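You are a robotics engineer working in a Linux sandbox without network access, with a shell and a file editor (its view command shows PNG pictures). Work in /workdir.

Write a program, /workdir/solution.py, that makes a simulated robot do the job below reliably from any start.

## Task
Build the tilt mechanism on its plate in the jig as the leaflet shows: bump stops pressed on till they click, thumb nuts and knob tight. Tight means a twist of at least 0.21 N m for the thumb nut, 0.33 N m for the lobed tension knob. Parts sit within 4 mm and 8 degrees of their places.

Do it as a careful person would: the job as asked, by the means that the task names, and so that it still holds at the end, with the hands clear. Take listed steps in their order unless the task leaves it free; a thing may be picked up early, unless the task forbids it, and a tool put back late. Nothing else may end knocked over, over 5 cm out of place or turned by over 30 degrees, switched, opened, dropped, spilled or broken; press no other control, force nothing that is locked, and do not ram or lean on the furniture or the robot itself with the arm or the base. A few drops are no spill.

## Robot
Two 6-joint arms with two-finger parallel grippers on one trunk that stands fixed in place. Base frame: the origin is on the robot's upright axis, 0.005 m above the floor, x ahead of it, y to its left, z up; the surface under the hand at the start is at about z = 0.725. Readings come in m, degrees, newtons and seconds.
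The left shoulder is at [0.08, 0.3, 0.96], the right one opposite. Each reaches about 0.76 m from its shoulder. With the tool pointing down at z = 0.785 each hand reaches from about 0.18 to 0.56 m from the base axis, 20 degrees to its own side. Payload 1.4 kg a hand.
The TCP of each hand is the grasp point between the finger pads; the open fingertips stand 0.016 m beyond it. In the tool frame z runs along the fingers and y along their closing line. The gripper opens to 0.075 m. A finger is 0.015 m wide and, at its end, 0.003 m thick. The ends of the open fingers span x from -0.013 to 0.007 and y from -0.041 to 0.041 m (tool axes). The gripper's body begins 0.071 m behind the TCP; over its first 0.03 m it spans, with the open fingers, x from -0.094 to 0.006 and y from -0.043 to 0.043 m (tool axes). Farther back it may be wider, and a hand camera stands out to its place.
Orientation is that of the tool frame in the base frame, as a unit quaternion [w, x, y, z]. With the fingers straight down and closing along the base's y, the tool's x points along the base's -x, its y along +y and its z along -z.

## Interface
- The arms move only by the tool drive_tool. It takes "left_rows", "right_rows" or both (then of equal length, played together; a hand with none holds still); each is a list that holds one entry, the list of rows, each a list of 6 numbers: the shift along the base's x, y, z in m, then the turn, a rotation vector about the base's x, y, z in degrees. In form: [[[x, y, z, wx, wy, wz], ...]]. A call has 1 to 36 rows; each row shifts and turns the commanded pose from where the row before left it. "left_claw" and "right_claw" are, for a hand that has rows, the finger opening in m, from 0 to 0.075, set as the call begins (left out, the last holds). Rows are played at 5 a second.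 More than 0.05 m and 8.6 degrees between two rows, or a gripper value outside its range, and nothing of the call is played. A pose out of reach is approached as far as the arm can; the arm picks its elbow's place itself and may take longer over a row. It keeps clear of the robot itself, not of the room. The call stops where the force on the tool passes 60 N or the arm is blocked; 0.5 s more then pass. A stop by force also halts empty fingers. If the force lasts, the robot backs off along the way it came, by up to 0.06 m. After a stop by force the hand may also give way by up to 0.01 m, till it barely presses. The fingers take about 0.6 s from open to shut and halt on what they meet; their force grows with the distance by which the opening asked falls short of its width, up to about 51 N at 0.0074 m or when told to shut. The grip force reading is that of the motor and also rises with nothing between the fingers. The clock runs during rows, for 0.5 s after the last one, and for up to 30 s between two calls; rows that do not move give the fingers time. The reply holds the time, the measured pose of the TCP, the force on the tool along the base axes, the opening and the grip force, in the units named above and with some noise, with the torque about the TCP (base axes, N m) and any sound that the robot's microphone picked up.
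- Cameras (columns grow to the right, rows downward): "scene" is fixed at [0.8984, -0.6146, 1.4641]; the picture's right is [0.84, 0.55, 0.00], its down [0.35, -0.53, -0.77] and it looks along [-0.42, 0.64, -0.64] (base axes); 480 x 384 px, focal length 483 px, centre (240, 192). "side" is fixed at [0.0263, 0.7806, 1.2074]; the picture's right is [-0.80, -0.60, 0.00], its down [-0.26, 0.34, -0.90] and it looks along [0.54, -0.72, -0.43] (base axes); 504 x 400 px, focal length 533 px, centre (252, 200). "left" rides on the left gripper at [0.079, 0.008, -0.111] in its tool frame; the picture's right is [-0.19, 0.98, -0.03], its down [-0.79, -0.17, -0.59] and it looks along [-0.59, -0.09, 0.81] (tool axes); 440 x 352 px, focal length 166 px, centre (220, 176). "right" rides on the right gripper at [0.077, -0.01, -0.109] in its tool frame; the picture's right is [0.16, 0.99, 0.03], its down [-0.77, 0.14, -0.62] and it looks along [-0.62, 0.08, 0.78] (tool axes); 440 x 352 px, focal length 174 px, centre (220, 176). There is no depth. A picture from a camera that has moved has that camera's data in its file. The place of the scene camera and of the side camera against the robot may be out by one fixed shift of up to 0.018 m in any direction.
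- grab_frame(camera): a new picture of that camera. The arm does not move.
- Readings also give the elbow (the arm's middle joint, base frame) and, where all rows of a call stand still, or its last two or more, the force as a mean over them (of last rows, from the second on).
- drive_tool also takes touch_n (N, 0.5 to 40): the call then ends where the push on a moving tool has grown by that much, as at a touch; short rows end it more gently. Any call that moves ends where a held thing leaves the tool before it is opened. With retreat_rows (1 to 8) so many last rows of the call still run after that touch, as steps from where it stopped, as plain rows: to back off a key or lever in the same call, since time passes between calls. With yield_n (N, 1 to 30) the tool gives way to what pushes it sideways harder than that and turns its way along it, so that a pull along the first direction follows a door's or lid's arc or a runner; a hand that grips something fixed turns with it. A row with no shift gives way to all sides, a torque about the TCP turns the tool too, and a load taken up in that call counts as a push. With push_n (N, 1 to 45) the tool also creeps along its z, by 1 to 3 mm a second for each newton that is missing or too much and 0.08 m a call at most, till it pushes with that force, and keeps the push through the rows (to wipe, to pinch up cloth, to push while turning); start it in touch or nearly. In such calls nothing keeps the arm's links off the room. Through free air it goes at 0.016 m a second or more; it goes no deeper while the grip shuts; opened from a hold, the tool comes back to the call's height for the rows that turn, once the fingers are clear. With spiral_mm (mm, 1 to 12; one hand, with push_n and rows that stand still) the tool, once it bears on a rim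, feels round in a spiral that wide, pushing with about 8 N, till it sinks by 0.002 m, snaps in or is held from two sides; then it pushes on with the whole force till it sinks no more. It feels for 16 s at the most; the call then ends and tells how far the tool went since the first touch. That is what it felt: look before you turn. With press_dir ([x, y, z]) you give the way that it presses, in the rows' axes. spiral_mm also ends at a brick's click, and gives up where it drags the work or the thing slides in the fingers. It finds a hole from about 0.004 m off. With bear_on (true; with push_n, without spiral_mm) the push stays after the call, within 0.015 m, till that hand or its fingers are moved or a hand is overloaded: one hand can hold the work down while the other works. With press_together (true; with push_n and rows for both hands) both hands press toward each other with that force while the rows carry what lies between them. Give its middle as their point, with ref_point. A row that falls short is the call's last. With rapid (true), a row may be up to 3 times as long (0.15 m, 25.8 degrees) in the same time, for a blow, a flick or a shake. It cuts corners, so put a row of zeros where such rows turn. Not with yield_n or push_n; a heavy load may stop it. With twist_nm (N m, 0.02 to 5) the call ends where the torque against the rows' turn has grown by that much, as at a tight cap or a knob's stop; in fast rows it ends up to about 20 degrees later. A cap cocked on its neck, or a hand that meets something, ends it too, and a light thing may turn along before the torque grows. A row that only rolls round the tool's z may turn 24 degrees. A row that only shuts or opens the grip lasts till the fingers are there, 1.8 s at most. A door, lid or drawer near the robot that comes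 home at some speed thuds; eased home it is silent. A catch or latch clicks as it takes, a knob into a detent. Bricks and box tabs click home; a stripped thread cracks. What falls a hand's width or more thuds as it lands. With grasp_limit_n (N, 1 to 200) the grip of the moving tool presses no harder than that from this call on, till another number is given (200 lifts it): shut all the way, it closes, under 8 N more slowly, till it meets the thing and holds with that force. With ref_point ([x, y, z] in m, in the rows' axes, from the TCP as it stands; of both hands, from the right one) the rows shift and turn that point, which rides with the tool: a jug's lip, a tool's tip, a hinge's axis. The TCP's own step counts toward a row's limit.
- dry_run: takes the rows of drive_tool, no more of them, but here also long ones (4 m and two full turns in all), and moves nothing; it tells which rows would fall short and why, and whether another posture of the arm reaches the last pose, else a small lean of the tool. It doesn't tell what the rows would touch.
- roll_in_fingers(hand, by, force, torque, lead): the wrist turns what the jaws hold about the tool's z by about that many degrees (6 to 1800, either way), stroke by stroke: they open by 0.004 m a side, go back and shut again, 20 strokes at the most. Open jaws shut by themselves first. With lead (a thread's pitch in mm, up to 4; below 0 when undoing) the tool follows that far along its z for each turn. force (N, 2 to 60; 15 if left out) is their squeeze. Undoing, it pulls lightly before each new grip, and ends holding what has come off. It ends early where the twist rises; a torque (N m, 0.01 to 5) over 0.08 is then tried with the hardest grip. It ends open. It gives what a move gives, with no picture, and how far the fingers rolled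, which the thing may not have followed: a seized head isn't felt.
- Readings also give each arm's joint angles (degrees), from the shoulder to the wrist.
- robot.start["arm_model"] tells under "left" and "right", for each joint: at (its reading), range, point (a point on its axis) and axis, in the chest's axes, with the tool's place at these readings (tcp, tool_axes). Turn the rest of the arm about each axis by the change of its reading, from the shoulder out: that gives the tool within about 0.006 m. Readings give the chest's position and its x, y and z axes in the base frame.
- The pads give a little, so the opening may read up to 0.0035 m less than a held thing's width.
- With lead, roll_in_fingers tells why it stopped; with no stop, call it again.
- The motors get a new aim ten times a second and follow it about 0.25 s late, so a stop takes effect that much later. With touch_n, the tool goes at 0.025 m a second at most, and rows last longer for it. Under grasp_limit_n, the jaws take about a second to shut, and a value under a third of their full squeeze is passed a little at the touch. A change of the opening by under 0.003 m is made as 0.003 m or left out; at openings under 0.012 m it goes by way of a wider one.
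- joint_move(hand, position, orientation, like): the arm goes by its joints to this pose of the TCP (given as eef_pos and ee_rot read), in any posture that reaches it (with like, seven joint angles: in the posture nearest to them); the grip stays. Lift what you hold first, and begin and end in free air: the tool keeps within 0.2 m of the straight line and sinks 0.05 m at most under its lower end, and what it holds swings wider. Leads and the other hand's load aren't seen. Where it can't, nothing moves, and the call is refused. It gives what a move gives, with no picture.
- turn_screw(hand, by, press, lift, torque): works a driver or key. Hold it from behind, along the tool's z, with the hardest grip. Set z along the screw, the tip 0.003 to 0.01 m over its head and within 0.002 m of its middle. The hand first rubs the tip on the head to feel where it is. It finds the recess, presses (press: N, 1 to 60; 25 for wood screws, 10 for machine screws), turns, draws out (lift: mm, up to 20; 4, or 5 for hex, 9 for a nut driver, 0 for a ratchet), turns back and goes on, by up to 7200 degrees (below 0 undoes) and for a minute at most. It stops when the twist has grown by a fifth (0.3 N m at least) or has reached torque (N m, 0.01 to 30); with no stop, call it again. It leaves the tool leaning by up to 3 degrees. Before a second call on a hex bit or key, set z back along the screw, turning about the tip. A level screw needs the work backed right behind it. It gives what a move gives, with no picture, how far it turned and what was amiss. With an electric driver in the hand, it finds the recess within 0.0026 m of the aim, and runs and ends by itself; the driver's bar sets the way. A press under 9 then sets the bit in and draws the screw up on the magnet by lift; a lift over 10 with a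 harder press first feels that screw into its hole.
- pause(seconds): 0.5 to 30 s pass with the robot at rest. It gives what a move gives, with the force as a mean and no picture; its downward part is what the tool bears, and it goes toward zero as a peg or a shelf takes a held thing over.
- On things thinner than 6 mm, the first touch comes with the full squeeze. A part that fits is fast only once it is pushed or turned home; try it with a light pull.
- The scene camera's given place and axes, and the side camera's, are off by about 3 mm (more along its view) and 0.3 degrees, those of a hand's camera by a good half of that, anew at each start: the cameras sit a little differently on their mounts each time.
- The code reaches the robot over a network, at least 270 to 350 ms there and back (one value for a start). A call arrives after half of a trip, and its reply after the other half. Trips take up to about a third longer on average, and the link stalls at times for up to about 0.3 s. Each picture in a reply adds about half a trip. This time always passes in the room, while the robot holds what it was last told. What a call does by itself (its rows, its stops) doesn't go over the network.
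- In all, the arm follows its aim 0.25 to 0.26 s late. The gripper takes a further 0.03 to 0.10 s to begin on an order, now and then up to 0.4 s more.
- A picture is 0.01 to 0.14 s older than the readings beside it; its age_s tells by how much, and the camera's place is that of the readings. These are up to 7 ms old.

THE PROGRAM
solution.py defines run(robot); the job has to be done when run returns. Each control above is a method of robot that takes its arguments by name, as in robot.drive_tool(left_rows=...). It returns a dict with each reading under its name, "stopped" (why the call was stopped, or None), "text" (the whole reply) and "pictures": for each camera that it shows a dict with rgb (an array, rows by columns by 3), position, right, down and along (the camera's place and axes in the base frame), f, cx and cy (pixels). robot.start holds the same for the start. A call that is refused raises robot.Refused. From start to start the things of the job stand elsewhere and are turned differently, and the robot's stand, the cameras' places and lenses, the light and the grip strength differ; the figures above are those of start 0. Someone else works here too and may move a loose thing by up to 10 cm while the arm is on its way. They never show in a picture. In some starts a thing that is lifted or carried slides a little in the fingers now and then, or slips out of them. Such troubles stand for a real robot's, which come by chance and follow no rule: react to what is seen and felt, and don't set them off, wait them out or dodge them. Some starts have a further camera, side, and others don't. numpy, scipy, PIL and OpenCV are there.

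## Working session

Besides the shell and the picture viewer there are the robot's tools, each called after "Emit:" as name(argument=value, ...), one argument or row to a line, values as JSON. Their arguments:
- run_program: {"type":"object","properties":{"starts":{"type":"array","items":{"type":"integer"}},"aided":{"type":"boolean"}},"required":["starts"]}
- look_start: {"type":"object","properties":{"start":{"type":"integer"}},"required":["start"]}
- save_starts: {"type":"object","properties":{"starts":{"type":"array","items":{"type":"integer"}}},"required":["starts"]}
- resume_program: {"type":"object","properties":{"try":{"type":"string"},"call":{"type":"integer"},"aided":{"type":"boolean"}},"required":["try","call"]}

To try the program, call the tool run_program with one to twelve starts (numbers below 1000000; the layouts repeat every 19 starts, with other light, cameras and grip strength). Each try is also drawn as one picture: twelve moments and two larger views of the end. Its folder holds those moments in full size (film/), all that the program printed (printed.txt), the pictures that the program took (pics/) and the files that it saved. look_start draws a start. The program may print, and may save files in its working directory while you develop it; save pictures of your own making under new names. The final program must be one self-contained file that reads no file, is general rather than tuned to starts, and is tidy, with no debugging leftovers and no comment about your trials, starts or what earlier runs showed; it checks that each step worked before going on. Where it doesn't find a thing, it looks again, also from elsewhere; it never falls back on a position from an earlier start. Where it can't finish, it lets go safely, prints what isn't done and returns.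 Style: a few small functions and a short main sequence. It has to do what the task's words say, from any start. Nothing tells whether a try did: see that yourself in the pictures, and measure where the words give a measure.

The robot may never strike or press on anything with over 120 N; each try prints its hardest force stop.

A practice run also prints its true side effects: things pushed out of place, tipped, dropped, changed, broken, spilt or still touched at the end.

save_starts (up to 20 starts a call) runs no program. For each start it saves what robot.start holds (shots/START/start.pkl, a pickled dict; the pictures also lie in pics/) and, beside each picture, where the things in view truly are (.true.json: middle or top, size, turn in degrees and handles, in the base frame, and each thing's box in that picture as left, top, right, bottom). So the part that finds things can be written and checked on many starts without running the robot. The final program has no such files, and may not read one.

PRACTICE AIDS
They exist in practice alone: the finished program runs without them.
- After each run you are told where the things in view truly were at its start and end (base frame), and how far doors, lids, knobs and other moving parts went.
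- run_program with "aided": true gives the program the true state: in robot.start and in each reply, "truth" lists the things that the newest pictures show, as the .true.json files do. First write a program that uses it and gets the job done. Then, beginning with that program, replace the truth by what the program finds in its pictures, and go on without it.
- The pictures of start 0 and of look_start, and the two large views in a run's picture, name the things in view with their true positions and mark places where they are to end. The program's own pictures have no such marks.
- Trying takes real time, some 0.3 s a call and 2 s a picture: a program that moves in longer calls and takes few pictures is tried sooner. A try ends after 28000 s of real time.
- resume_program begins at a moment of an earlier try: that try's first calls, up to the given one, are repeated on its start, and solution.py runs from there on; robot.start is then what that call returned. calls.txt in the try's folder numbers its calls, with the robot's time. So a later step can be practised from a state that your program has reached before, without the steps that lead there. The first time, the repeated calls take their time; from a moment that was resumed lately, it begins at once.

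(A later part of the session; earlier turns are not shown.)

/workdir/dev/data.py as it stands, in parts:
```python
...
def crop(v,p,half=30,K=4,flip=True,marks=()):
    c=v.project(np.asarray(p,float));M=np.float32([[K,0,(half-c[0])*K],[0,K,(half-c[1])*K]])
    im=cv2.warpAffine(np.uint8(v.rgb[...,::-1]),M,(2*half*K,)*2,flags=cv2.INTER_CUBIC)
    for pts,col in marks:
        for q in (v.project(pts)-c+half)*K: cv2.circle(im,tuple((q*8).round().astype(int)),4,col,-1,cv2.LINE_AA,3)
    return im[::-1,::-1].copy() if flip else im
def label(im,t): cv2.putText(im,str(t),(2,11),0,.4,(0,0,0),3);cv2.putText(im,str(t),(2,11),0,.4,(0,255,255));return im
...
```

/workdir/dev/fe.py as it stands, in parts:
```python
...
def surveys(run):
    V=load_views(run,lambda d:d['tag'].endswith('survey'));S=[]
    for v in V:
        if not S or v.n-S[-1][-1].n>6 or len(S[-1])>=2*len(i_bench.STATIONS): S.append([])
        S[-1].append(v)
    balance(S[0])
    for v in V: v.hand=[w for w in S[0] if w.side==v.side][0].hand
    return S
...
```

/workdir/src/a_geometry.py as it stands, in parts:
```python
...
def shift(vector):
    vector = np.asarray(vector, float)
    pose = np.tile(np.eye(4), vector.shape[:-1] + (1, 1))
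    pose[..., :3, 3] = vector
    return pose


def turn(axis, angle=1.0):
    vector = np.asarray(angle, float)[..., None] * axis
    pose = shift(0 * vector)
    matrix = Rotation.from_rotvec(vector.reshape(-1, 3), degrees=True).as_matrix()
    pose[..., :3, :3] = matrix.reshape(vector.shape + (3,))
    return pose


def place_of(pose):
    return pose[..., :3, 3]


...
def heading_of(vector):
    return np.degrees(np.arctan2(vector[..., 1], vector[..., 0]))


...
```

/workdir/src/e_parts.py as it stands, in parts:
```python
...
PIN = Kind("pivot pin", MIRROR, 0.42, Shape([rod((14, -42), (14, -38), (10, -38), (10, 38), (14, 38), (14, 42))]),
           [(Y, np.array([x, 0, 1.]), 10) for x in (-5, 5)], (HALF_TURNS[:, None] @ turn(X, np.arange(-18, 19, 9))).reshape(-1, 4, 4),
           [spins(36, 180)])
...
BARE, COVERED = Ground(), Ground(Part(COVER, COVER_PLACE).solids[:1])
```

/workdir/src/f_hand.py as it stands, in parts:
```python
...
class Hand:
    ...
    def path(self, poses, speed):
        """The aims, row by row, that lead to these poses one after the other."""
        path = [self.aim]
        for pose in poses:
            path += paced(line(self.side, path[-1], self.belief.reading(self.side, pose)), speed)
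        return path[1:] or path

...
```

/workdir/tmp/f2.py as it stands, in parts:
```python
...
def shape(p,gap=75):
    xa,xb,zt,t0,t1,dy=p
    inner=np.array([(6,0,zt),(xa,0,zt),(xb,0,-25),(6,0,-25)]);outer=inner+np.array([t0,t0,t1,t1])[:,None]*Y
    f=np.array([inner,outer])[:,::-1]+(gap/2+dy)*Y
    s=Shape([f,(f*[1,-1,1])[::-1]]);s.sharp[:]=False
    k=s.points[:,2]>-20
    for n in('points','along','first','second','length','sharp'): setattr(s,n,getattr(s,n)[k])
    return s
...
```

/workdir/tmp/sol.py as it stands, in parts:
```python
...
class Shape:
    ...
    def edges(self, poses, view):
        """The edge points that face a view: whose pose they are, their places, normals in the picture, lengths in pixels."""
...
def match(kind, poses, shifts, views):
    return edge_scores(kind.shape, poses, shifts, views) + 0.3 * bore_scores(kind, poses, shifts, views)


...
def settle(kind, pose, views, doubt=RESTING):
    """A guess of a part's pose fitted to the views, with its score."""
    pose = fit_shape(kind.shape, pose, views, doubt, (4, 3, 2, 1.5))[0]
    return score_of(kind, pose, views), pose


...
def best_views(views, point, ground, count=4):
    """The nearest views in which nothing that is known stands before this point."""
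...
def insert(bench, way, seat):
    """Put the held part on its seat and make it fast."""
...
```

```bash
cd /workdir && cat src/e_parts.py src/d_shape.py
```

```text
from d_shape import *
# ---------------------------------------------------------------- the jig and the parts

STUDS = [(28, 88), (-28, 88), (28, -80), (-28, -80)]
LONG_STUD = (0, -32)
THIN_PEGS, THICK_PEGS = [(74, y) for y in (172, 218, 264, 310)], [(20, 215), (90, -170), (91, -235), (95, -310)]
LONG_STUD_SOLID = drum(8, 0, 99, *LONG_STUD)
FIXTURES = [
    loft(BOARD, (1, TABLE), (1, 0)), loft(PLATE, (1, 0), (1, PLATE_TOP)), LONG_STUD_SOLID, drum(6, 0, 15, 0, 32),
    *[drum(6, 0, 47, *stud) for stud in STUDS],
    *[drum(6, 0, 14, x, -32) for x in (-30, 30)],
    *[block((x - 10, x + 10), (-12, 20), (0, 10)) for x in (-30, 30)],
    *[block((x - 2, x + 2), (46, 66), (0, 28)) for x in (-30, 70)],
    *[block((-49, 49), (y - 7, y + 7), (0, 7)) for y in (-128, 128)],
    *[block((x - 7, x + 7), (y - 12, y + 12), (0, 7)) for x in (-92, 92) for y in (-104, 90)],
    *[drum(6, 0, 12, *peg) for peg in THIN_PEGS], *[drum(12, 0, 15, *peg) for peg in THICK_PEGS],
    *[block((x - 4, x + 4), (y - 12, y + 12), (0, 22)) for x, y in ((-68, 296), (-11, 296), (-50, 365), (60, 365))],
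    *[block((-36, 36), (y - 4, y + 4), (0, 12)) for y in (-216, -316)], block((-24, -16), (334, 342), (0, 18))]


def spins(count, span=360):
    return turn(Z, np.arange(count) * span / count)


SPINS, HALF_TURNS, ON_SIDE, ON_HEAD = spins(24), spins(2), turn(Y, 90), turn(Y, 180)
# Colours against the table's: the least and most of ln(red / green), ln(green / blue) and ln(brightness).
RED = [(0.5, 0.1, -1.5), (1.5, 3, 0.3)]
CRIMSON = [(0.8, -0.6, -1.6), (2.5, 0.8, 0.1)]
BRASS = [(0.1, 0.45, -2), (0.55, 3, 0.6)]
BLUE = [(-1.5, -1, -1.8), (0.05, -0.15, 0)]
WHITE = [(-0.05, -0.07, -0.55), (0.11, 0.15, 0.7)]
BLACK = [(-0.15, -0.15, -2.5), (0.2, 0.25, -0.75)]
SLATE = [(-0.12, -0.16, -1.2), (0.04, 0.02, 0.1)]
MIRROR = [(-0.06, -0.08, -1.2), (0.28, 0.45, 0.15)]


class Kind:
    """A kind of part, standing upright on its origin.

    Each grip is a closing line (None: any line across z), the point for the pads' middle and the width there.
    Its twins are the poses in which it works the same, its rests those in which it can lie on level ground.
    """

    def __init__(self, name, colour, sure_score, shape, grips, twins, rests):
        self.name, self.colour, self.sure_score, self.shape, self.grips = name, colour, sure_score, shape, grips
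        self.twins, self.round, self.reversible = twins, len(twins) >= len(SPINS), len(twins) > len(SPINS)
        self.size = np.ptp(shape.corners, axis=0)
        self.sway = min(0.55 * np.degrees(np.arctan2(self.size[:2].min(), self.size[2])), 17)
        self.middle = (shape.corners.min(0) + shape.corners.max(0)) / 2
        self.rests = self.set_down(np.concatenate(rests))

    def nearest_twin(self, pose, other):
        """Of the poses that are as good as this one, the most like the other."""
        twins = pose @ self.twins
        twin = twins[norm(turn_of(twins @ inv(other)), axis=1).argmin()]
        return twin @ turn(Z, self.round * turn_of(inv(twin) @ other)[2])

    def set_down(self, poses):
        """These poses, shifted so that the part's middle is over the origin and its lowest point at zero height."""
        poses = shift(-carry(poses, [self.middle])[:, 0]) @ poses
        return shift(-carry(poses, self.shape.corners)[..., 2].min(1)[:, None] * Z) @ poses


def tube(name, colour, sure_score, width, height, bore, grip_height):
    """A round part that works either way up."""
    return Kind(name, colour, sure_score, Shape([drum(width, 0, height)], [drum(bore, 0, height)]),
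                [(None, grip_height * Z, width), (None, (height - grip_height) * Z, width), (Z, height / 2 * Z, height)],
                np.r_[SPINS, SPINS @ shift(height * Z) @ ON_HEAD], [SPINS[:1], spins(12, 180) @ ON_SIDE])


SADDLE = [(-12, 0), (12, 0), (12, 22), (7.2, 22), (5.4, 18.3), (5.4, 10), (-5.4, 10), (-5.4, 18.3), (-7.2, 22), (-12, 22)]
LOBES = circle(36) * (44.6 + 3.1 * np.cos(np.arange(36) * np.pi / 3))[:, None]

STOP = Kind("bump stop", RED, 0.5, Shape([loft(circle(), (16, 0), (16, 17), (10, 21))], [drum(6.6, 0, 21)[:1]]),
            [(None, 11 * Z, 16), (Z, 10.5 * Z, 21)], SPINS, [[np.eye(4), ON_HEAD], SPINS @ ON_SIDE])
BUSH = Kind("saddle bush", WHITE, 0.45, Shape([carry(turn(Z, 90) @ turn(X, 90), loft(SADDLE, (1, -6), (1, 6)))]),
            [(Y, 16 * Z, 24), (X, 16 * Z, 12), (Z, 11 * Z, 22)], HALF_TURNS,
            [spins(12, 180), spins(12, 180) @ ON_HEAD, SPINS @ ON_SIDE, SPINS @ turn(X, 90)])
PIN = Kind("pivot pin", MIRROR, 0.42, Shape([rod((14, -42), (14, -38), (10, -38), (10, 38), (14, 38), (14, 42))]),
           [(Y, np.array([x, 0, 1.]), 10) for x in (-5, 5)], (HALF_TURNS[:, None] @ turn(X, np.arange(-18, 19, 9))).reshape(-1, 4, 4),
           [spins(36, 180)])
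SMALL_SPRING = tube("small spring", BRASS, 0.38, 12.2, 14.6, 8.5, 10)
LEVER = Kind("height lever rod", MIRROR, 0.42,
             Shape([rod((8, -45), (8, -39), (14, -39), (14, -35), (8, -35), (8, -25), (14, -25), (14, -21), (8, -21), (8, 105)),
                    block((-7, 7), (-34, -4), (-1.5, 1.5)), block((105, 139), (-10.5, 10.5), (-3, 3))]),
             [(Y, np.array([35, 0, 1.]), 8)], SPINS[:1], [spins(96)])
SLEEVE = tube("spacer sleeve", MIRROR, 0.66, 14, 30, 6.5, 21)
COVER = Kind("mechanism cover", SLATE, 0.55,
             Shape([block((-42, 42), (-99, 99), (0, 4)), drum(38, 4, 30, 0, 28)],
                   [drum(7.5, 0, 4, x, y - 4) for x, y in STUDS] + [drum(9.3, 0, 4, 0, -36), drum(28.5, 4, 30, 0, 28)[1:]]),
             [(None, np.array([0, 28, 17.]), 38)], SPINS[:1], [spins(96)])
NUT = Kind("thumb nut", BRASS, 0.55, Shape([drum(21.6, 4, 13)], [drum(6, 0, 13), drum(13, 0, 4)[:1]], [drum(13, 0, 4)]),
           [(None, 11 * Z, 22), (None, 7 * Z, 22), (Z, 6.5 * Z, 13)], SPINS,
           [[np.eye(4), ON_HEAD], SPINS @ ON_SIDE, SPINS @ turn(Y, 43)])
TENSION_SPRING = tube("tension spring", BLUE, 0.42, 21.6, 39.5, 14.5, 28)
DISC = tube("thrust disc", WHITE, 0.66, 32, 8, 9.2, 7)
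KNOB = Kind("tension knob", BLACK, 0.62, Shape([loft(LOBES, (1, 9), (1, 28), (0.82, 32))], [], [drum(25, 0, 9)]),
            [(turn(Z, angle)[:3, 0], z * Z, 43 if angle % 60 else 47.7) for z in (20, 11) for angle in range(0, 180, 30)], spins(6),
            [spins(5, 60), spins(5, 60) @ ON_HEAD, SPINS @ ON_SIDE @ turn(Z, 30)])
# The cover is looked for on its rails, and the lever round its crimson paddle.
COVER.rests, LEVER.rests = raised(COVER.rests, 12), raised(spins(96), 5) @ turn(Y, 3) @ shift(-122 * X)
COVER_PLACE = shift([0, 4, 34])

# Where the parts go, in the leaflet's order, from how far above that they first meet their seat, and the push to get them in.
Seat = namedtuple("Seat", "kind pose rim force")
SEATS = [
    *[Seat(STOP, shift([x, -32, 4]), 10, 10) for x in (30, -30)],
    *[Seat(BUSH, shift([x, 4, 4]), 6, 14) for x in (30, -30)],
    Seat(PIN, shift([0, 4, 19.5]), 11, 5),
    Seat(SMALL_SPRING, shift([0, 32, 4]), 11, 3),
    Seat(LEVER, shift([0, 56, 20.5]), 11, 4),
    *[Seat(SLEEVE, shift([*stud, 4]), 43, 5) for stud in STUDS[::-1]],
    Seat(COVER, COVER_PLACE, 65, 6),
    *[Seat(NUT, shift([*stud, 38]), 9, 5) for stud in STUDS],
    Seat(TENSION_SPRING, shift([*LONG_STUD, 38]), 61, 3),
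    Seat(DISC, shift([*LONG_STUD, 78]), 21, 3),
    Seat(KNOB, shift([*LONG_STUD, 86]), 13, 5)]
TORQUES = {NUT: 0.21, KNOB: 0.33}
HOMES = {PIN: shift([-40, 296, 19.5]), LEVER: shift([-20, 365, 19.5]), DISC: shift([90, -235, 6])}


class Part:
    def __init__(self, kind, pose, score=1):
        self.kind, self.pose, self.score, self.fitted, self.failures, self.moves = kind, pose, score, False, [], 0

    def overlaps(self, other):
        """Whether either part's middle lies in or close to the other's box; the fitted cover counts as a floor."""
        return any(np.all(np.abs(carry(inv(a.pose), b.middle) - a.kind.middle) < a.kind.size / 2 + 4)
                   for a, b in ((self, other), (other, self)) if not a.covers)

    @property
    def covers(self):
        return self.fitted and self.kind is COVER

    @property
    def sure(self):
        return self.score > self.kind.sure_score

    @property
    def lying(self):
        return 20 < tilt_of(self.pose) < 160

    @property
    def middle(self):
        return carry(self.pose, self.kind.middle)

    @property
    def rests(self):
        """The ways in which the part can lie where it is."""
        ground = COVERED if self.middle[2] > COVERED.floor(self.middle) else BARE
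        return shift([*self.middle[:2], ground.floor(self.middle)]) @ self.kind.rests

    @property
    def solids(self):
        return [carry(self.pose, solid) for solid in self.kind.shape.solids]


def solids_of(parts):
    return [solid for part in parts for solid in part.solids]


class Ground:
    """A map of the heights of the table, the jig and these solids: half mm over the table for each square mm."""
    CORNER, SIZE = np.array([-450, -720]), (1050, 1440)

    def __init__(self, solids=()):
        self.maps = {0: np.zeros(self.SIZE, np.uint16)}
        for solid in sorted([*FIXTURES, *solids], key=lambda s: s[..., 2].max()):
            rings = (solid[..., :2] - self.CORNER)[..., ::-1].round().astype(np.int32)
            outline = rings[0] if np.ptp(rings, axis=0).max() < 1 else cv2.convexHull(rings.reshape(-1, 2))
            cv2.fillPoly(self.maps[0], [outline], 2 * float(solid[..., 2].max() - TABLE))

    def height(self, points, margin=0):
        """The greatest height within the margin round each point, or the least for a margin below zero."""
        if margin not in self.maps:
            disc = cv2.getStructuringElement(cv2.MORPH_ELLIPSE, (2 * abs(margin) + 1,) * 2)
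            self.maps[margin] = (cv2.dilate if margin > 0 else cv2.erode)(self.maps[0], disc)
        rows, columns = ((points[..., k] + (0.5 - self.CORNER[k])).astype(int).clip(0, self.SIZE[k] - 1) for k in (0, 1))
        return self.maps[margin][rows, columns] / 2 + TABLE

    def floor(self, points):
        """The height without what is too narrow to stand on."""
        if "floor" not in self.maps:
            self.maps["floor"] = cv2.morphologyEx(self.maps[0], cv2.MORPH_OPEN, np.ones((25, 25)))
        return self.height(points, "floor")

    def headroom(self, poses, points, margin):
        """How far each pose could sink before one of its points comes down on something."""
        points = carry(poses, points)
        return (points[..., 2] - self.height(points, margin)).min(-1)


BARE, COVERED = Ground(), Ground(Part(COVER, COVER_PLACE).solids[:1])
from c_view import *
# ---------------------------------------------------------------- shapes, and fitting them to pictures

def circle(count=24):
    return carry(turn(Z, np.arange(count) * 360 / count), [X / 2])[:, 0, :2]


def loft(outline, *levels):
    """A solid as a stack of counter-clockwise rings: the outline at each scale and height."""
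    return np.array([np.c_[scale * np.array(outline), np.full(len(outline), z)] for scale, z in levels])


def drum(diameter, low, high, x=0, y=0):
    return loft(circle(12 if diameter < 10 else 24), (diameter, low), (diameter, high)) + [x, y, 0]


def block(xs, ys, zs):
    return loft([(xs[0], ys[0]), (xs[1], ys[0]), (xs[1], ys[1]), (xs[0], ys[1])], (1, zs[0]), (1, zs[1]))


def rod(*levels):
    return carry(turn(Y, 90), loft(circle(), *levels))


def edges_of(solid, hole):
    """Rows of a point on an edge, its direction, the normals of its two faces, its length and whether it is sharp."""
    runs = np.roll(solid, -1, 1) - solid
    up = unit(np.cross(solid[0], runs[0]).sum(0)) + 0 * solid[:1]
    sides = unit(np.cross(runs[:-1], np.diff(solid, axis=0)))
    faces = np.r_[-up, up][:len(solid)] if hole else np.r_[-up, sides, up]
    edges = [(solid, runs, faces, faces)] if hole else [
        (solid, runs, faces[1:], faces[:-1]), (solid[:-1], np.diff(solid, axis=0), np.roll(sides, 1, 1), sides)]
    rows = []
    for start, run, first, second in np.concatenate([np.stack(edge, -2).reshape(-1, 4, 3) for edge in edges]):
        count = int(norm(run) / min(3.5 + norm(run) / 25, 10)) + 1
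        if hole or np.cross(first, second) @ run > 1e-6:
            rows += [np.r_[start + (k + 0.5) / count * run, unit(run), first, second, norm(run) / count,
                           hole or first @ second < 0.6] for k in range(count)]
    return rows


class Shape:
    """Solids, the holes through them, and solids that are mostly out of sight."""

    def __init__(self, solids, holes=(), hidden=()):
        self.solids = [*solids, *hidden]
        self.corners = np.concatenate([solid.reshape(-1, 3) for solid in self.solids])
        rows = np.array(sum([edges_of(s, False) for s in solids] + [edges_of(h, True) for h in holes], []))
        self.points, self.along, self.first, self.second = np.split(rows[:, :12], 4, axis=1)
        self.length, self.sharp = rows[:, 12], rows[:, 13] > 0

    def edges(self, poses, view):
        """The edge points that face a view: whose pose they are, their places, normals in the picture, lengths in pixels."""
        sight = carry(inv(poses), [place_of(view.pose)]) - self.points
        first, second = np.sum(sight * self.first, -1) > 0, np.sum(sight * self.second, -1) > 0
        owner, index = np.nonzero((first != second) | (first & self.sharp))
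        points, along = (np.einsum("nij,nj->ni", poses[owner, :3, :3], local[index]) for local in (self.points, self.along))
        points += place_of(poses)[owner]
        run = view.project(points + along) - view.project(points)
        return owner, points, unit(run)[:, ::-1] * [1, -1], norm(run, axis=1) * self.length[index]


def find_edges(shape, pose, view, reach):
    """The shape's edge points with the pixels found for them, their normals and weights."""
    _, points, normals, length = shape.edges(pose[None], view)
    pixels = view.project(points)
    keep = view.shows(pixels) & (view.depth(points) > 30)
    points, normals, pixels, weights = points[keep], normals[keep], pixels[keep], (np.minimum(length, 3) / 3)[keep]
    if not keep.any():
        return points, pixels, normals, weights, weights
    offsets, steps = edge_profiles(view.rgb, pixels, normals, reach)
    offsets, heights = strongest(offsets, norm(steps, axis=-1), reach)
    return points, pixels + normals * offsets[:, None], normals, weights, heights ** 2 / (heights ** 2 + 25 ** 2)


def fit_shape(shape, pose, views, cover, reaches=(3, 2, 1.5, 1.5), expected=None):
    """Move a shape onto its edges in the views; cover tells how far it may be from where it is expected.

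    Returns the pose, the pictures' information on it and the share of edges that were found.
    """
    expected = pose if expected is None else expected
    for reach in reaches:
        found = [(view, *find_edges(shape, pose, view, reach)) for view in views]
        start, spread = pose, max(reach / 4, 0.4)
        for _ in range(3):
            weight, pull, agree, total = np.zeros((6, 6)), inv(cover) @ step_between(expected, pose), 0, 1e-9
            for view, points, pixels, normals, share, clear in found:
                points = carry(pose @ inv(start), points)
                miss = np.sum((view.project(points) - pixels) * normals, 1)
                slopes = view.slopes(points, normals)
                slopes = np.c_[slopes, np.radians(np.cross(points - place_of(pose), slopes))]
                trust = share * clear / (spread ** 2 + miss ** 2)
                weight += slopes.T @ (slopes * trust[:, None])
                pull += slopes.T @ (trust * miss)
                agree, total = agree + np.sum(share * clear * (np.abs(miss) < 0.8)), total + share.sum()
            pose = stepped(pose, -np.linalg.solve(weight + inv(cover), pull))
    return pose, weight, agree / total
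```

```bash
cd /workdir && cat dev/cr; cat > tmp/dv.py <<'E'
import sys;sys.path.insert(0,'/workdir/dev')
from fe import *
ims=[]
for run,k,p in eval(sys.argv[1]):
    V=surveys('runs/026_start%d'%run)[k];p=np.array(p,float)
    W=best_views(V,p,BARE,3)
    for v in W: ims.append(label(crop(v,p,75,3),'%d/%d n%d'%(run,k,v.n)))
    ims+=[0*ims[0]]*(3-len(W))
cv2.imwrite('tmp/a.png',np.vstack([np.hstack(ims[k:k+3]) for k in range(0,len(ims),3)]))
E
python3 tmp/dv.py "[(20,2,(2,196,5)),(22,2,(15,214,5)),(25,2,(-15,110,5)),(30,3,(10,240,5))]"
```

```text
#!/usr/bin/env python3
"cr RUN x,y,z half K n1 n2 ... : crops round a jig point (or 'h' = held part / tool tip), with model marks if M=1"
import sys;sys.path.insert(0,'/workdir/dev')
from data import *
run,p,half,K=sys.argv[1:5];ns=[]
for a in sys.argv[5:]:
    ns+=list(range(int(a.split('-')[0]),int(a.split('-')[-1])+1))
V=load_views('/workdir/runs/'+run,lambda d:d['n'] in ns);ims=[]
for v in V:
    P=carry(v.tool,[0,0,14]) if p=='h' else np.array(eval(p),float)
    marks=[]
    if os.environ.get('M'):
        for n,pose,fit in v.parts: marks.append((BYNAME[n].shape.edges(pose[None],v)[1],(0,255,0) if fit else (0,255,255)))
        marks.append((JIG_OUTLINE[0],(255,0,255)))
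    ims.append(label(crop(v,P,int(half),int(K),marks=marks),'%d %s'%(v.n,v.tag.split('/')[-1])))
mont(ims,'/workdir/tmp/a.png',min(len(ims),max(1,1500//(2*int(half)*int(K)))),1)
```

View /workdir/tmp/a.png

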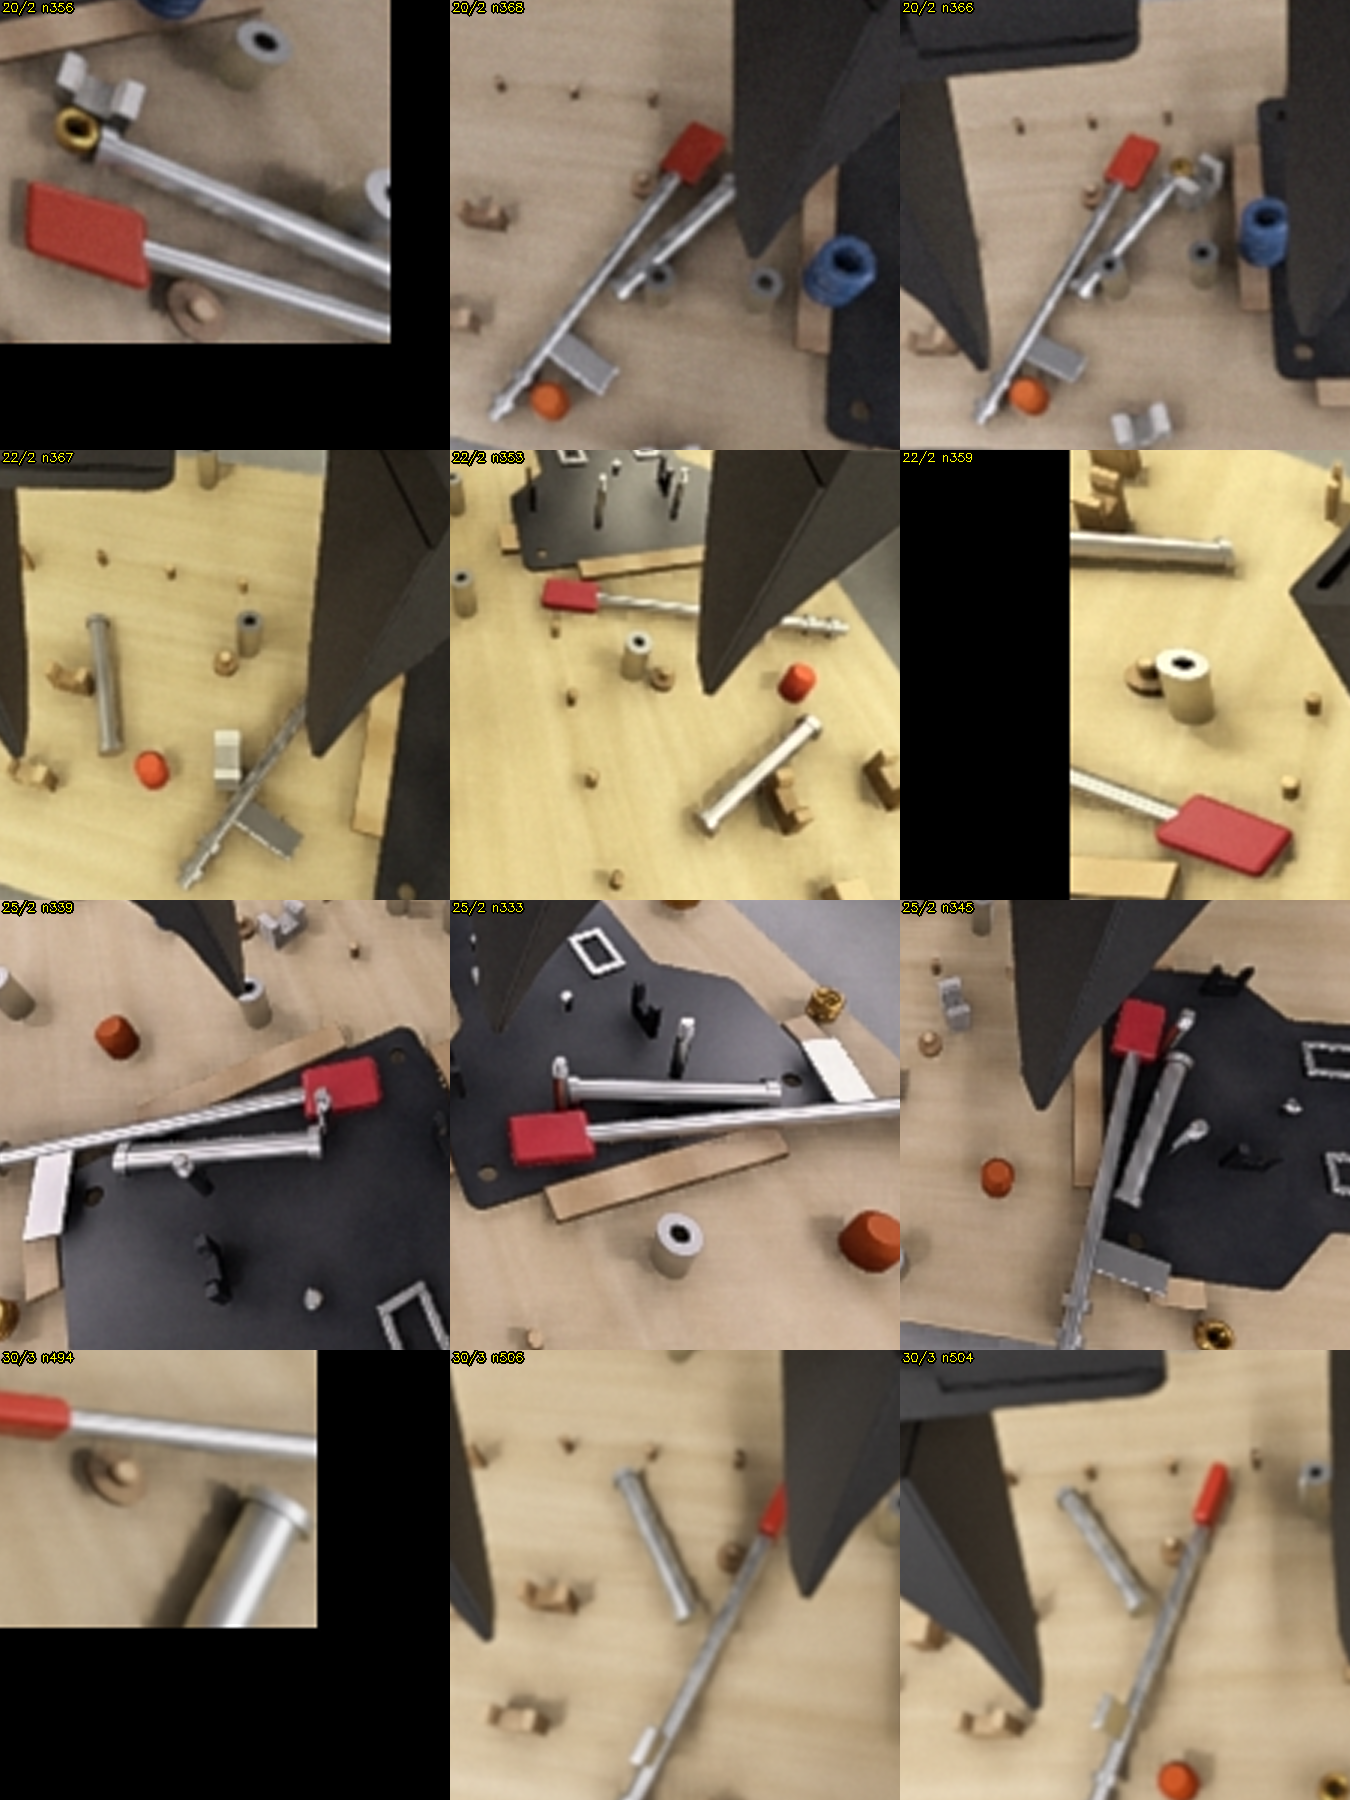

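```bash
cd /workdir && cat tmp/su4.out; grep -E "confirms (pin|disc)|< confirms|found (pin|disc)" runs/026_start22/log.txt | grep -A1 -E "pin|disc" | sed -n 1,60p | cut -c1-100 | grep -v "^--"; python3 tmp/dv.py "[(22,2,(36,-294,5)),(25,3,(5,-242,5)),(30,3,(2,-303,5)),(22,3,(20,240,5))]"
```

```text
023:19 8/7 m2 a-34 d0.3 o13 | 8/7 m2 a-15 d0.0 o18 | 8/8 m2 a-23 d0.5 o21
026:22 5/8 m2 a1 d0.5 o5 | 5/8 m2 a6 d0.2 o9 | 5/9 m2 a11 d0.0 o10
  54    88   found pin[-40.1 296.9  19.4] t1 h-0 s0.83
  54    88   found disc[  90.1 -235.3   10.4] t1 h-1 s1.49
 227   444   found pin[-39.4 296.2  18.8] t1 h0 s0.74
 227   444   found disc[  90.5 -234.9   10.4] t1 h0 s1.49
 370   760  < confirms False
 503  1053   found pin[ -1.4 276.5   6.7] t1 h23 s0.32
 608  1265  < confirms False
 755  1599    found pin[ 20.6 236.5   6.7] t3 h57 s0.36
 810  1717   < confirms False
 823  1758    found pin[ 10.5 247.1   7. ] t5 h40 s0.37
 879  1879   < confirms False
```

View /workdir/tmp/a.png

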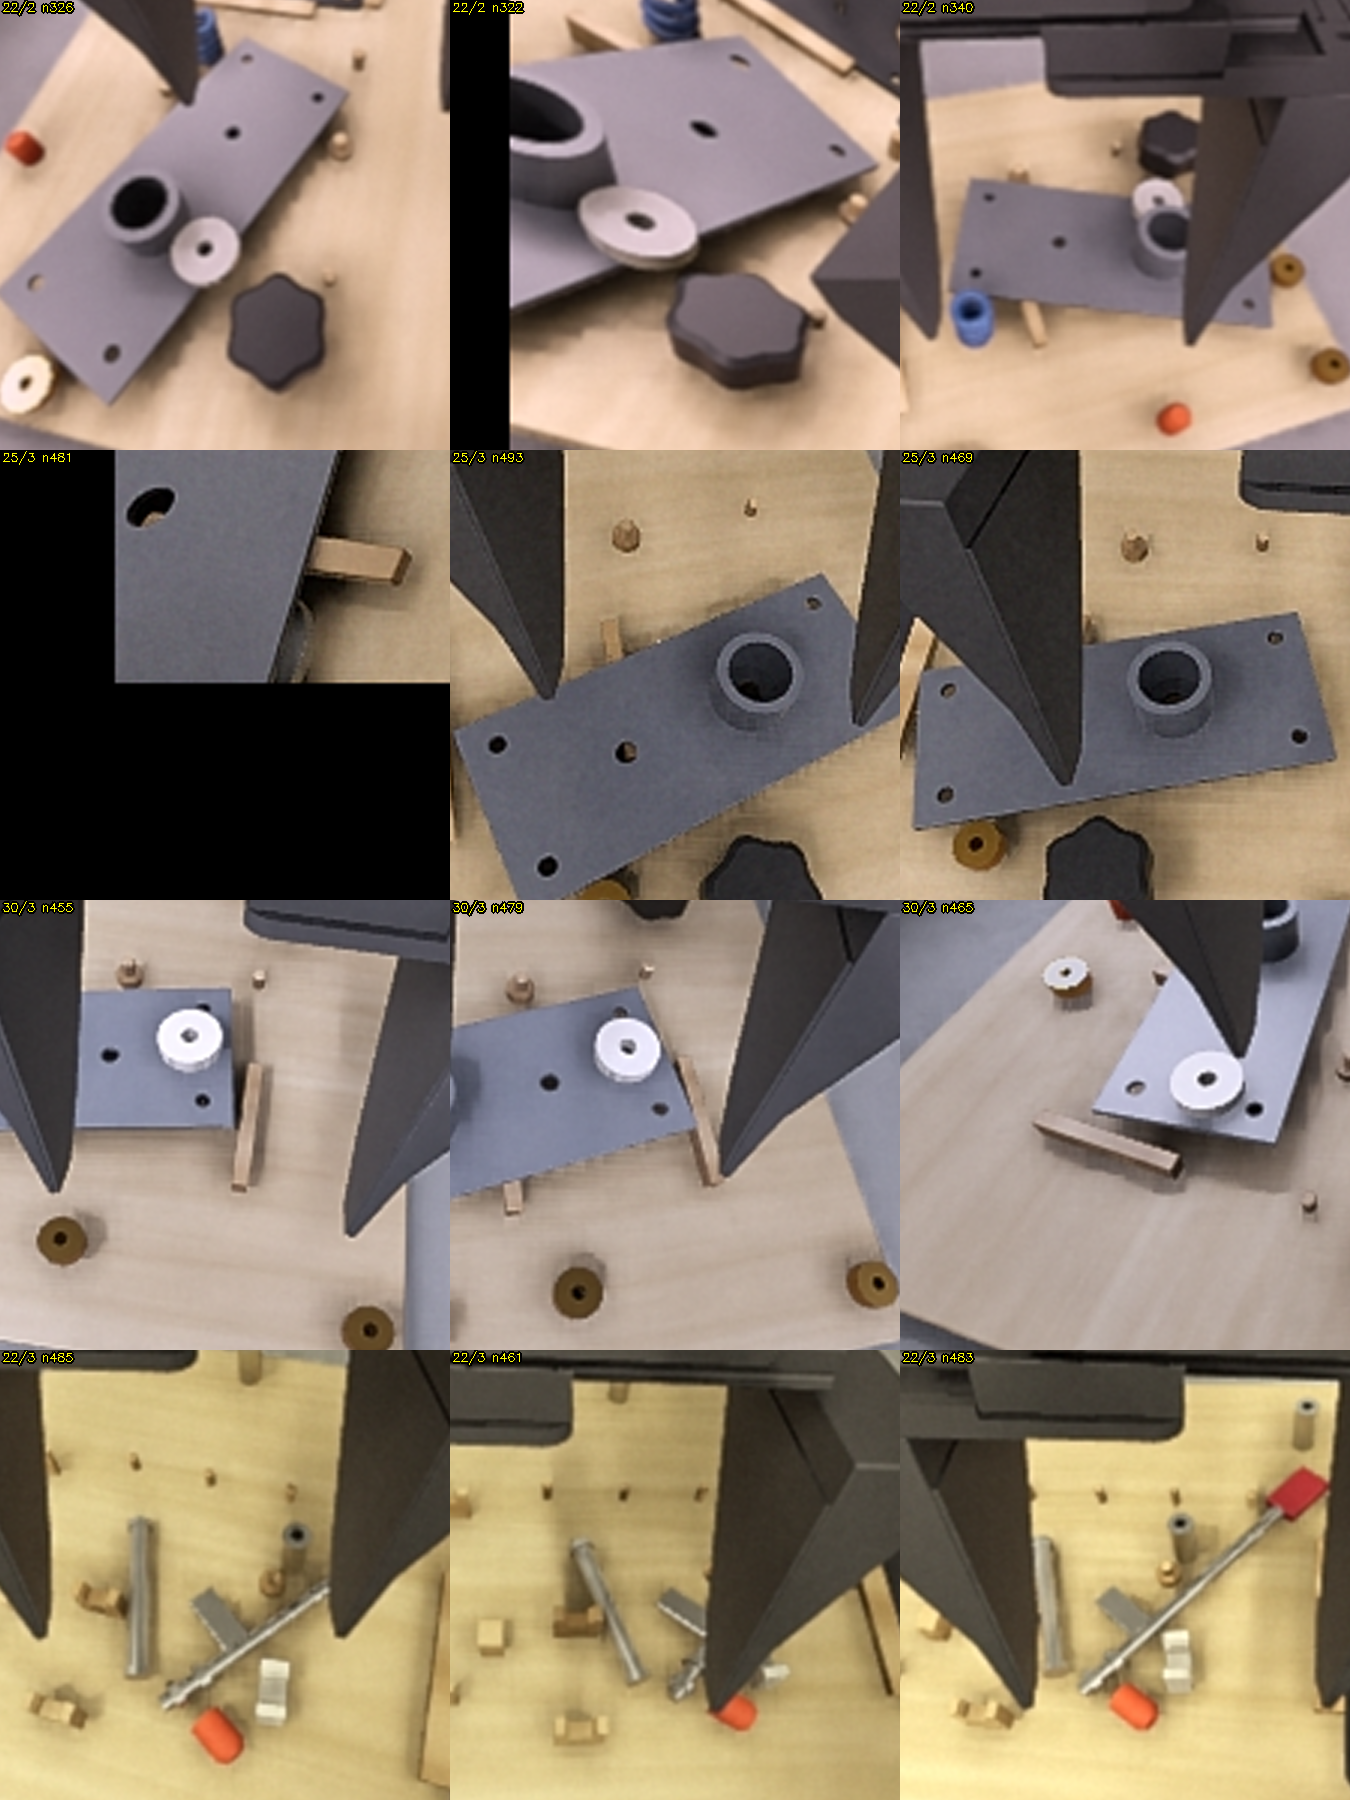

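```bash
cd /workdir && grep -A3 -E "confirms +(pin|disc)" runs/026_start{20,22,25,30}/log.txt | grep -E "confirms|locate" | sed 's/runs.026_start//; s/log.txt//' | cut -c1-110 | head -70
```

```text
20/: 395   764  > confirms  pin[  27.4 -361.2    7.1] t1 h77 s0.30
20/- 397   796   < locate (0.22 [  24.7 -361.9    7.1] t0.3)
20/- 397   796  < confirms False
20/: 397   796  > confirms  pin[ 367.4 -149.7   -4.4] t2 h94 s0.29
20/- 399   800   < locate (0.26 [ 369.5 -149.5   -4.3] t1.6)
20/- 399   800  < confirms False
20/: 399   800  > confirms  pin[140.7 398.1   6.8] t0 h0 s0.24
20/- 402   807   < locate (0.19 [126.7 393.9   6.7] t0.1)
20/- 402   807  < confirms False
20/: 402   807  > confirms  pin[  63.5 -215.4    6.9] t0 h92 s0.23
20/- 405   814   < locate (0.16 [  59.2 -217.7    6.9] t0.5)
20/- 405   814  < confirms False
20/: 405   814  > confirms  disc[ -54.2 -311.7    4.5] t2 h-2 s0.40
20/- 407   820   < locate (0.62 [ -53.4 -310.3    0.5] t3.6)
20/- 407   820  < confirms True
20/- 407   820  > confirms  spring[-17.4 119.1  23.9] t0 h2 s0.34
20/: 543  1117  > confirms  pin[ -2.8 139.6   7.2] t2 h98 s0.31
20/- 545  1126   < locate (0.20 [ -0.7 137.8   6.8] t1.3)
20/- 545  1126  < confirms False
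20/: 545  1126  > confirms  pin[-44.1 116.9  11.1] t0 h176 s0.27
20/- 547  1128   < locate (0.22 [-44.1 117.3  11.2] t0.3)
20/- 547  1128  < confirms False
20/: 547  1128  > confirms  pin[ 366.5 -149.6   -4.1] t2 h95 s0.27
20/- 550  1136   < locate (0.27 [ 369.6 -149.5   -4.1] t1.4)
20/- 550  1136  < confirms False
20/: 550  1136  > confirms  pin[  15.4 -269.2    7.4] t1 h89 s0.25
20/- 552  1139   < locate (0.23 [  15.2 -274.     7.4] t0.6)
20/- 552  1139  < confirms False
20/- 552  1139  > confirms  bush[-106.2  158.5   10.7] t1 h13 s0.28
20/: 679  1423  > confirms  pin[-51.4 127.2   6.8] t0 h-179 s0.28
20/- 681  1432   < locate (0.28 [-49.4 127.9   6.9] t0.9)
20/- 681  1432  < confirms False
20/: 681  1432  > confirms  pin[ 366.8 -150.    -4.1] t3 h95 s0.27
20/- 684  1440   < locate (0.30 [ 369.9 -153.3   -4.3] t1.4)
20/- 684  1440  < confirms False
20/: 684  1440  > confirms  pin[ -2.1 144.    7. ] t0 h100 s0.27
20/- 686  1444   < locate (0.16 [ -6.7 151.9   7.3] t1.9)
20/- 686  1444  < confirms False
20/: 686  1444  > confirms  pin[   1.3 -305.4    9.5] t3 h-2 s0.26
20/- 688  1448   < locate (0.12 [   3.8 -305.9    9.5] t1.2)
20/- 688  1448  < confirms False
20/: 688  1448  > confirms  disc[ -43.1 -312.5    5.5] t4 h1 s0.57
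20/- 690  1480   < locate (0.74 [ -40.9 -312.1    1.9] t5.7)
20/- 690  1480  < confirms True
20/- 690  1480  > confirms  bush[-105.6  159.1   10.8] t1 h18 s0.28
22/: 367   724  > confirms  pin[  28.1 -363.6    7.1] t1 h74 s0.32
22/- 370   760   < locate (0.23 [  35.6 -362.8    7.2] t2.2)
22/- 370   760  < confirms False
22/: 370   760  > confirms  pin[ -6.  274.3   7.1] t1 h29 s0.32
22/- 373   766   < locate (0.28 [ -5.4 275.    7. ] t0.4)
22/- 373   766  < confirms False
22/: 373   766  > confirms  pin[  -5.6 -322.1    7.2] t1 h150 s0.27
22/- 376   772   < locate (0.20 [  -2.8 -323.2    7.2] t0.9)
22/- 376   772  < confirms False
22/: 376   772  > confirms  pin[  96.1 -208.1    6.7] t0 h95 s0.26
22/- 378   774   < locate (0.30 [  91.4 -205.4    6.3] t2.2)
22/- 378   774  < confirms False
22/: 378   774  > confirms  disc[-32.1 269.4  15.5] t89 h130 s0.36
22/- 381   784   < locate (0.24 [-34.3 265.5  15.4] t89.9)
22/- 381   784  < confirms False
22/: 490  1006  > confirms  pin[ -1.8 275.8   6.5] t1 h23 s0.35
22/- 493  1019   < locate (0.32 [ -1.4 276.5   6.7] t1.2)
22/- 493  1019  < confirms True
22/- 493  1019  > confirms  spring[ -23.1 -118.4   17.1] t87 h56 s0.25
22/: 605  1229  > confirms  pin[  30.4 -371.6    6.9] t1 h51 s0.38
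22/- 608  1265   < locate (0.12 [  43. -366.    7.] t0.2)
22/- 608  1265  < confirms False
22/: 608  1265  > confirms  pin[ 11.3 234.1   6.4] t1 h52 s0.34
22/- 611  1271   < locate (0.29 [ 10.3 230.8   6.7] t0.3)
22/- 611  1271  < confirms False
```

```bash
cd /workdir && cat > tmp/pn.py <<'E'
import sys;sys.path.insert(0,'/workdir/dev')
from fe import *
S=surveys('runs/026_start22');ims=[]
for k in (2,3):
    V=S[k];p=np.array([-3,275.5,7.]);W=best_views(V,p,BARE,4)
    best=max((settle(PIN,shift(p)@turn(Z,a)@shift([d,e,0]),W) for a in (22,25,28) for d in(-9,-6,-3,0,3,6,9) for e in(-2,0,2)),key=lambda x:x[0]);print(best[0],place_of(best[1]),heading_of(best[1][:3,0]),match(PIN,best[1][None],np.zeros((1,3)),W))
    for v in W[:3]: ims.append(label(crop(v,p,50,5,marks=[(PIN.shape.edges(best[1][None],v)[1],(0,0,255))]),v.n))
cv2.imwrite('tmp/a.png',np.vstack([np.hstack(ims[k:k+3]) for k in range(0,len(ims),3)]))
E
python3 tmp/pn.py
```

```text
0.3184447957951471 [ -6.97 276.06   7.36] 24.208447360213 [[0.32]]
0.3457706754590805 [ -1.82 275.8    6.47] 22.523643134429292 [[0.35]]
```

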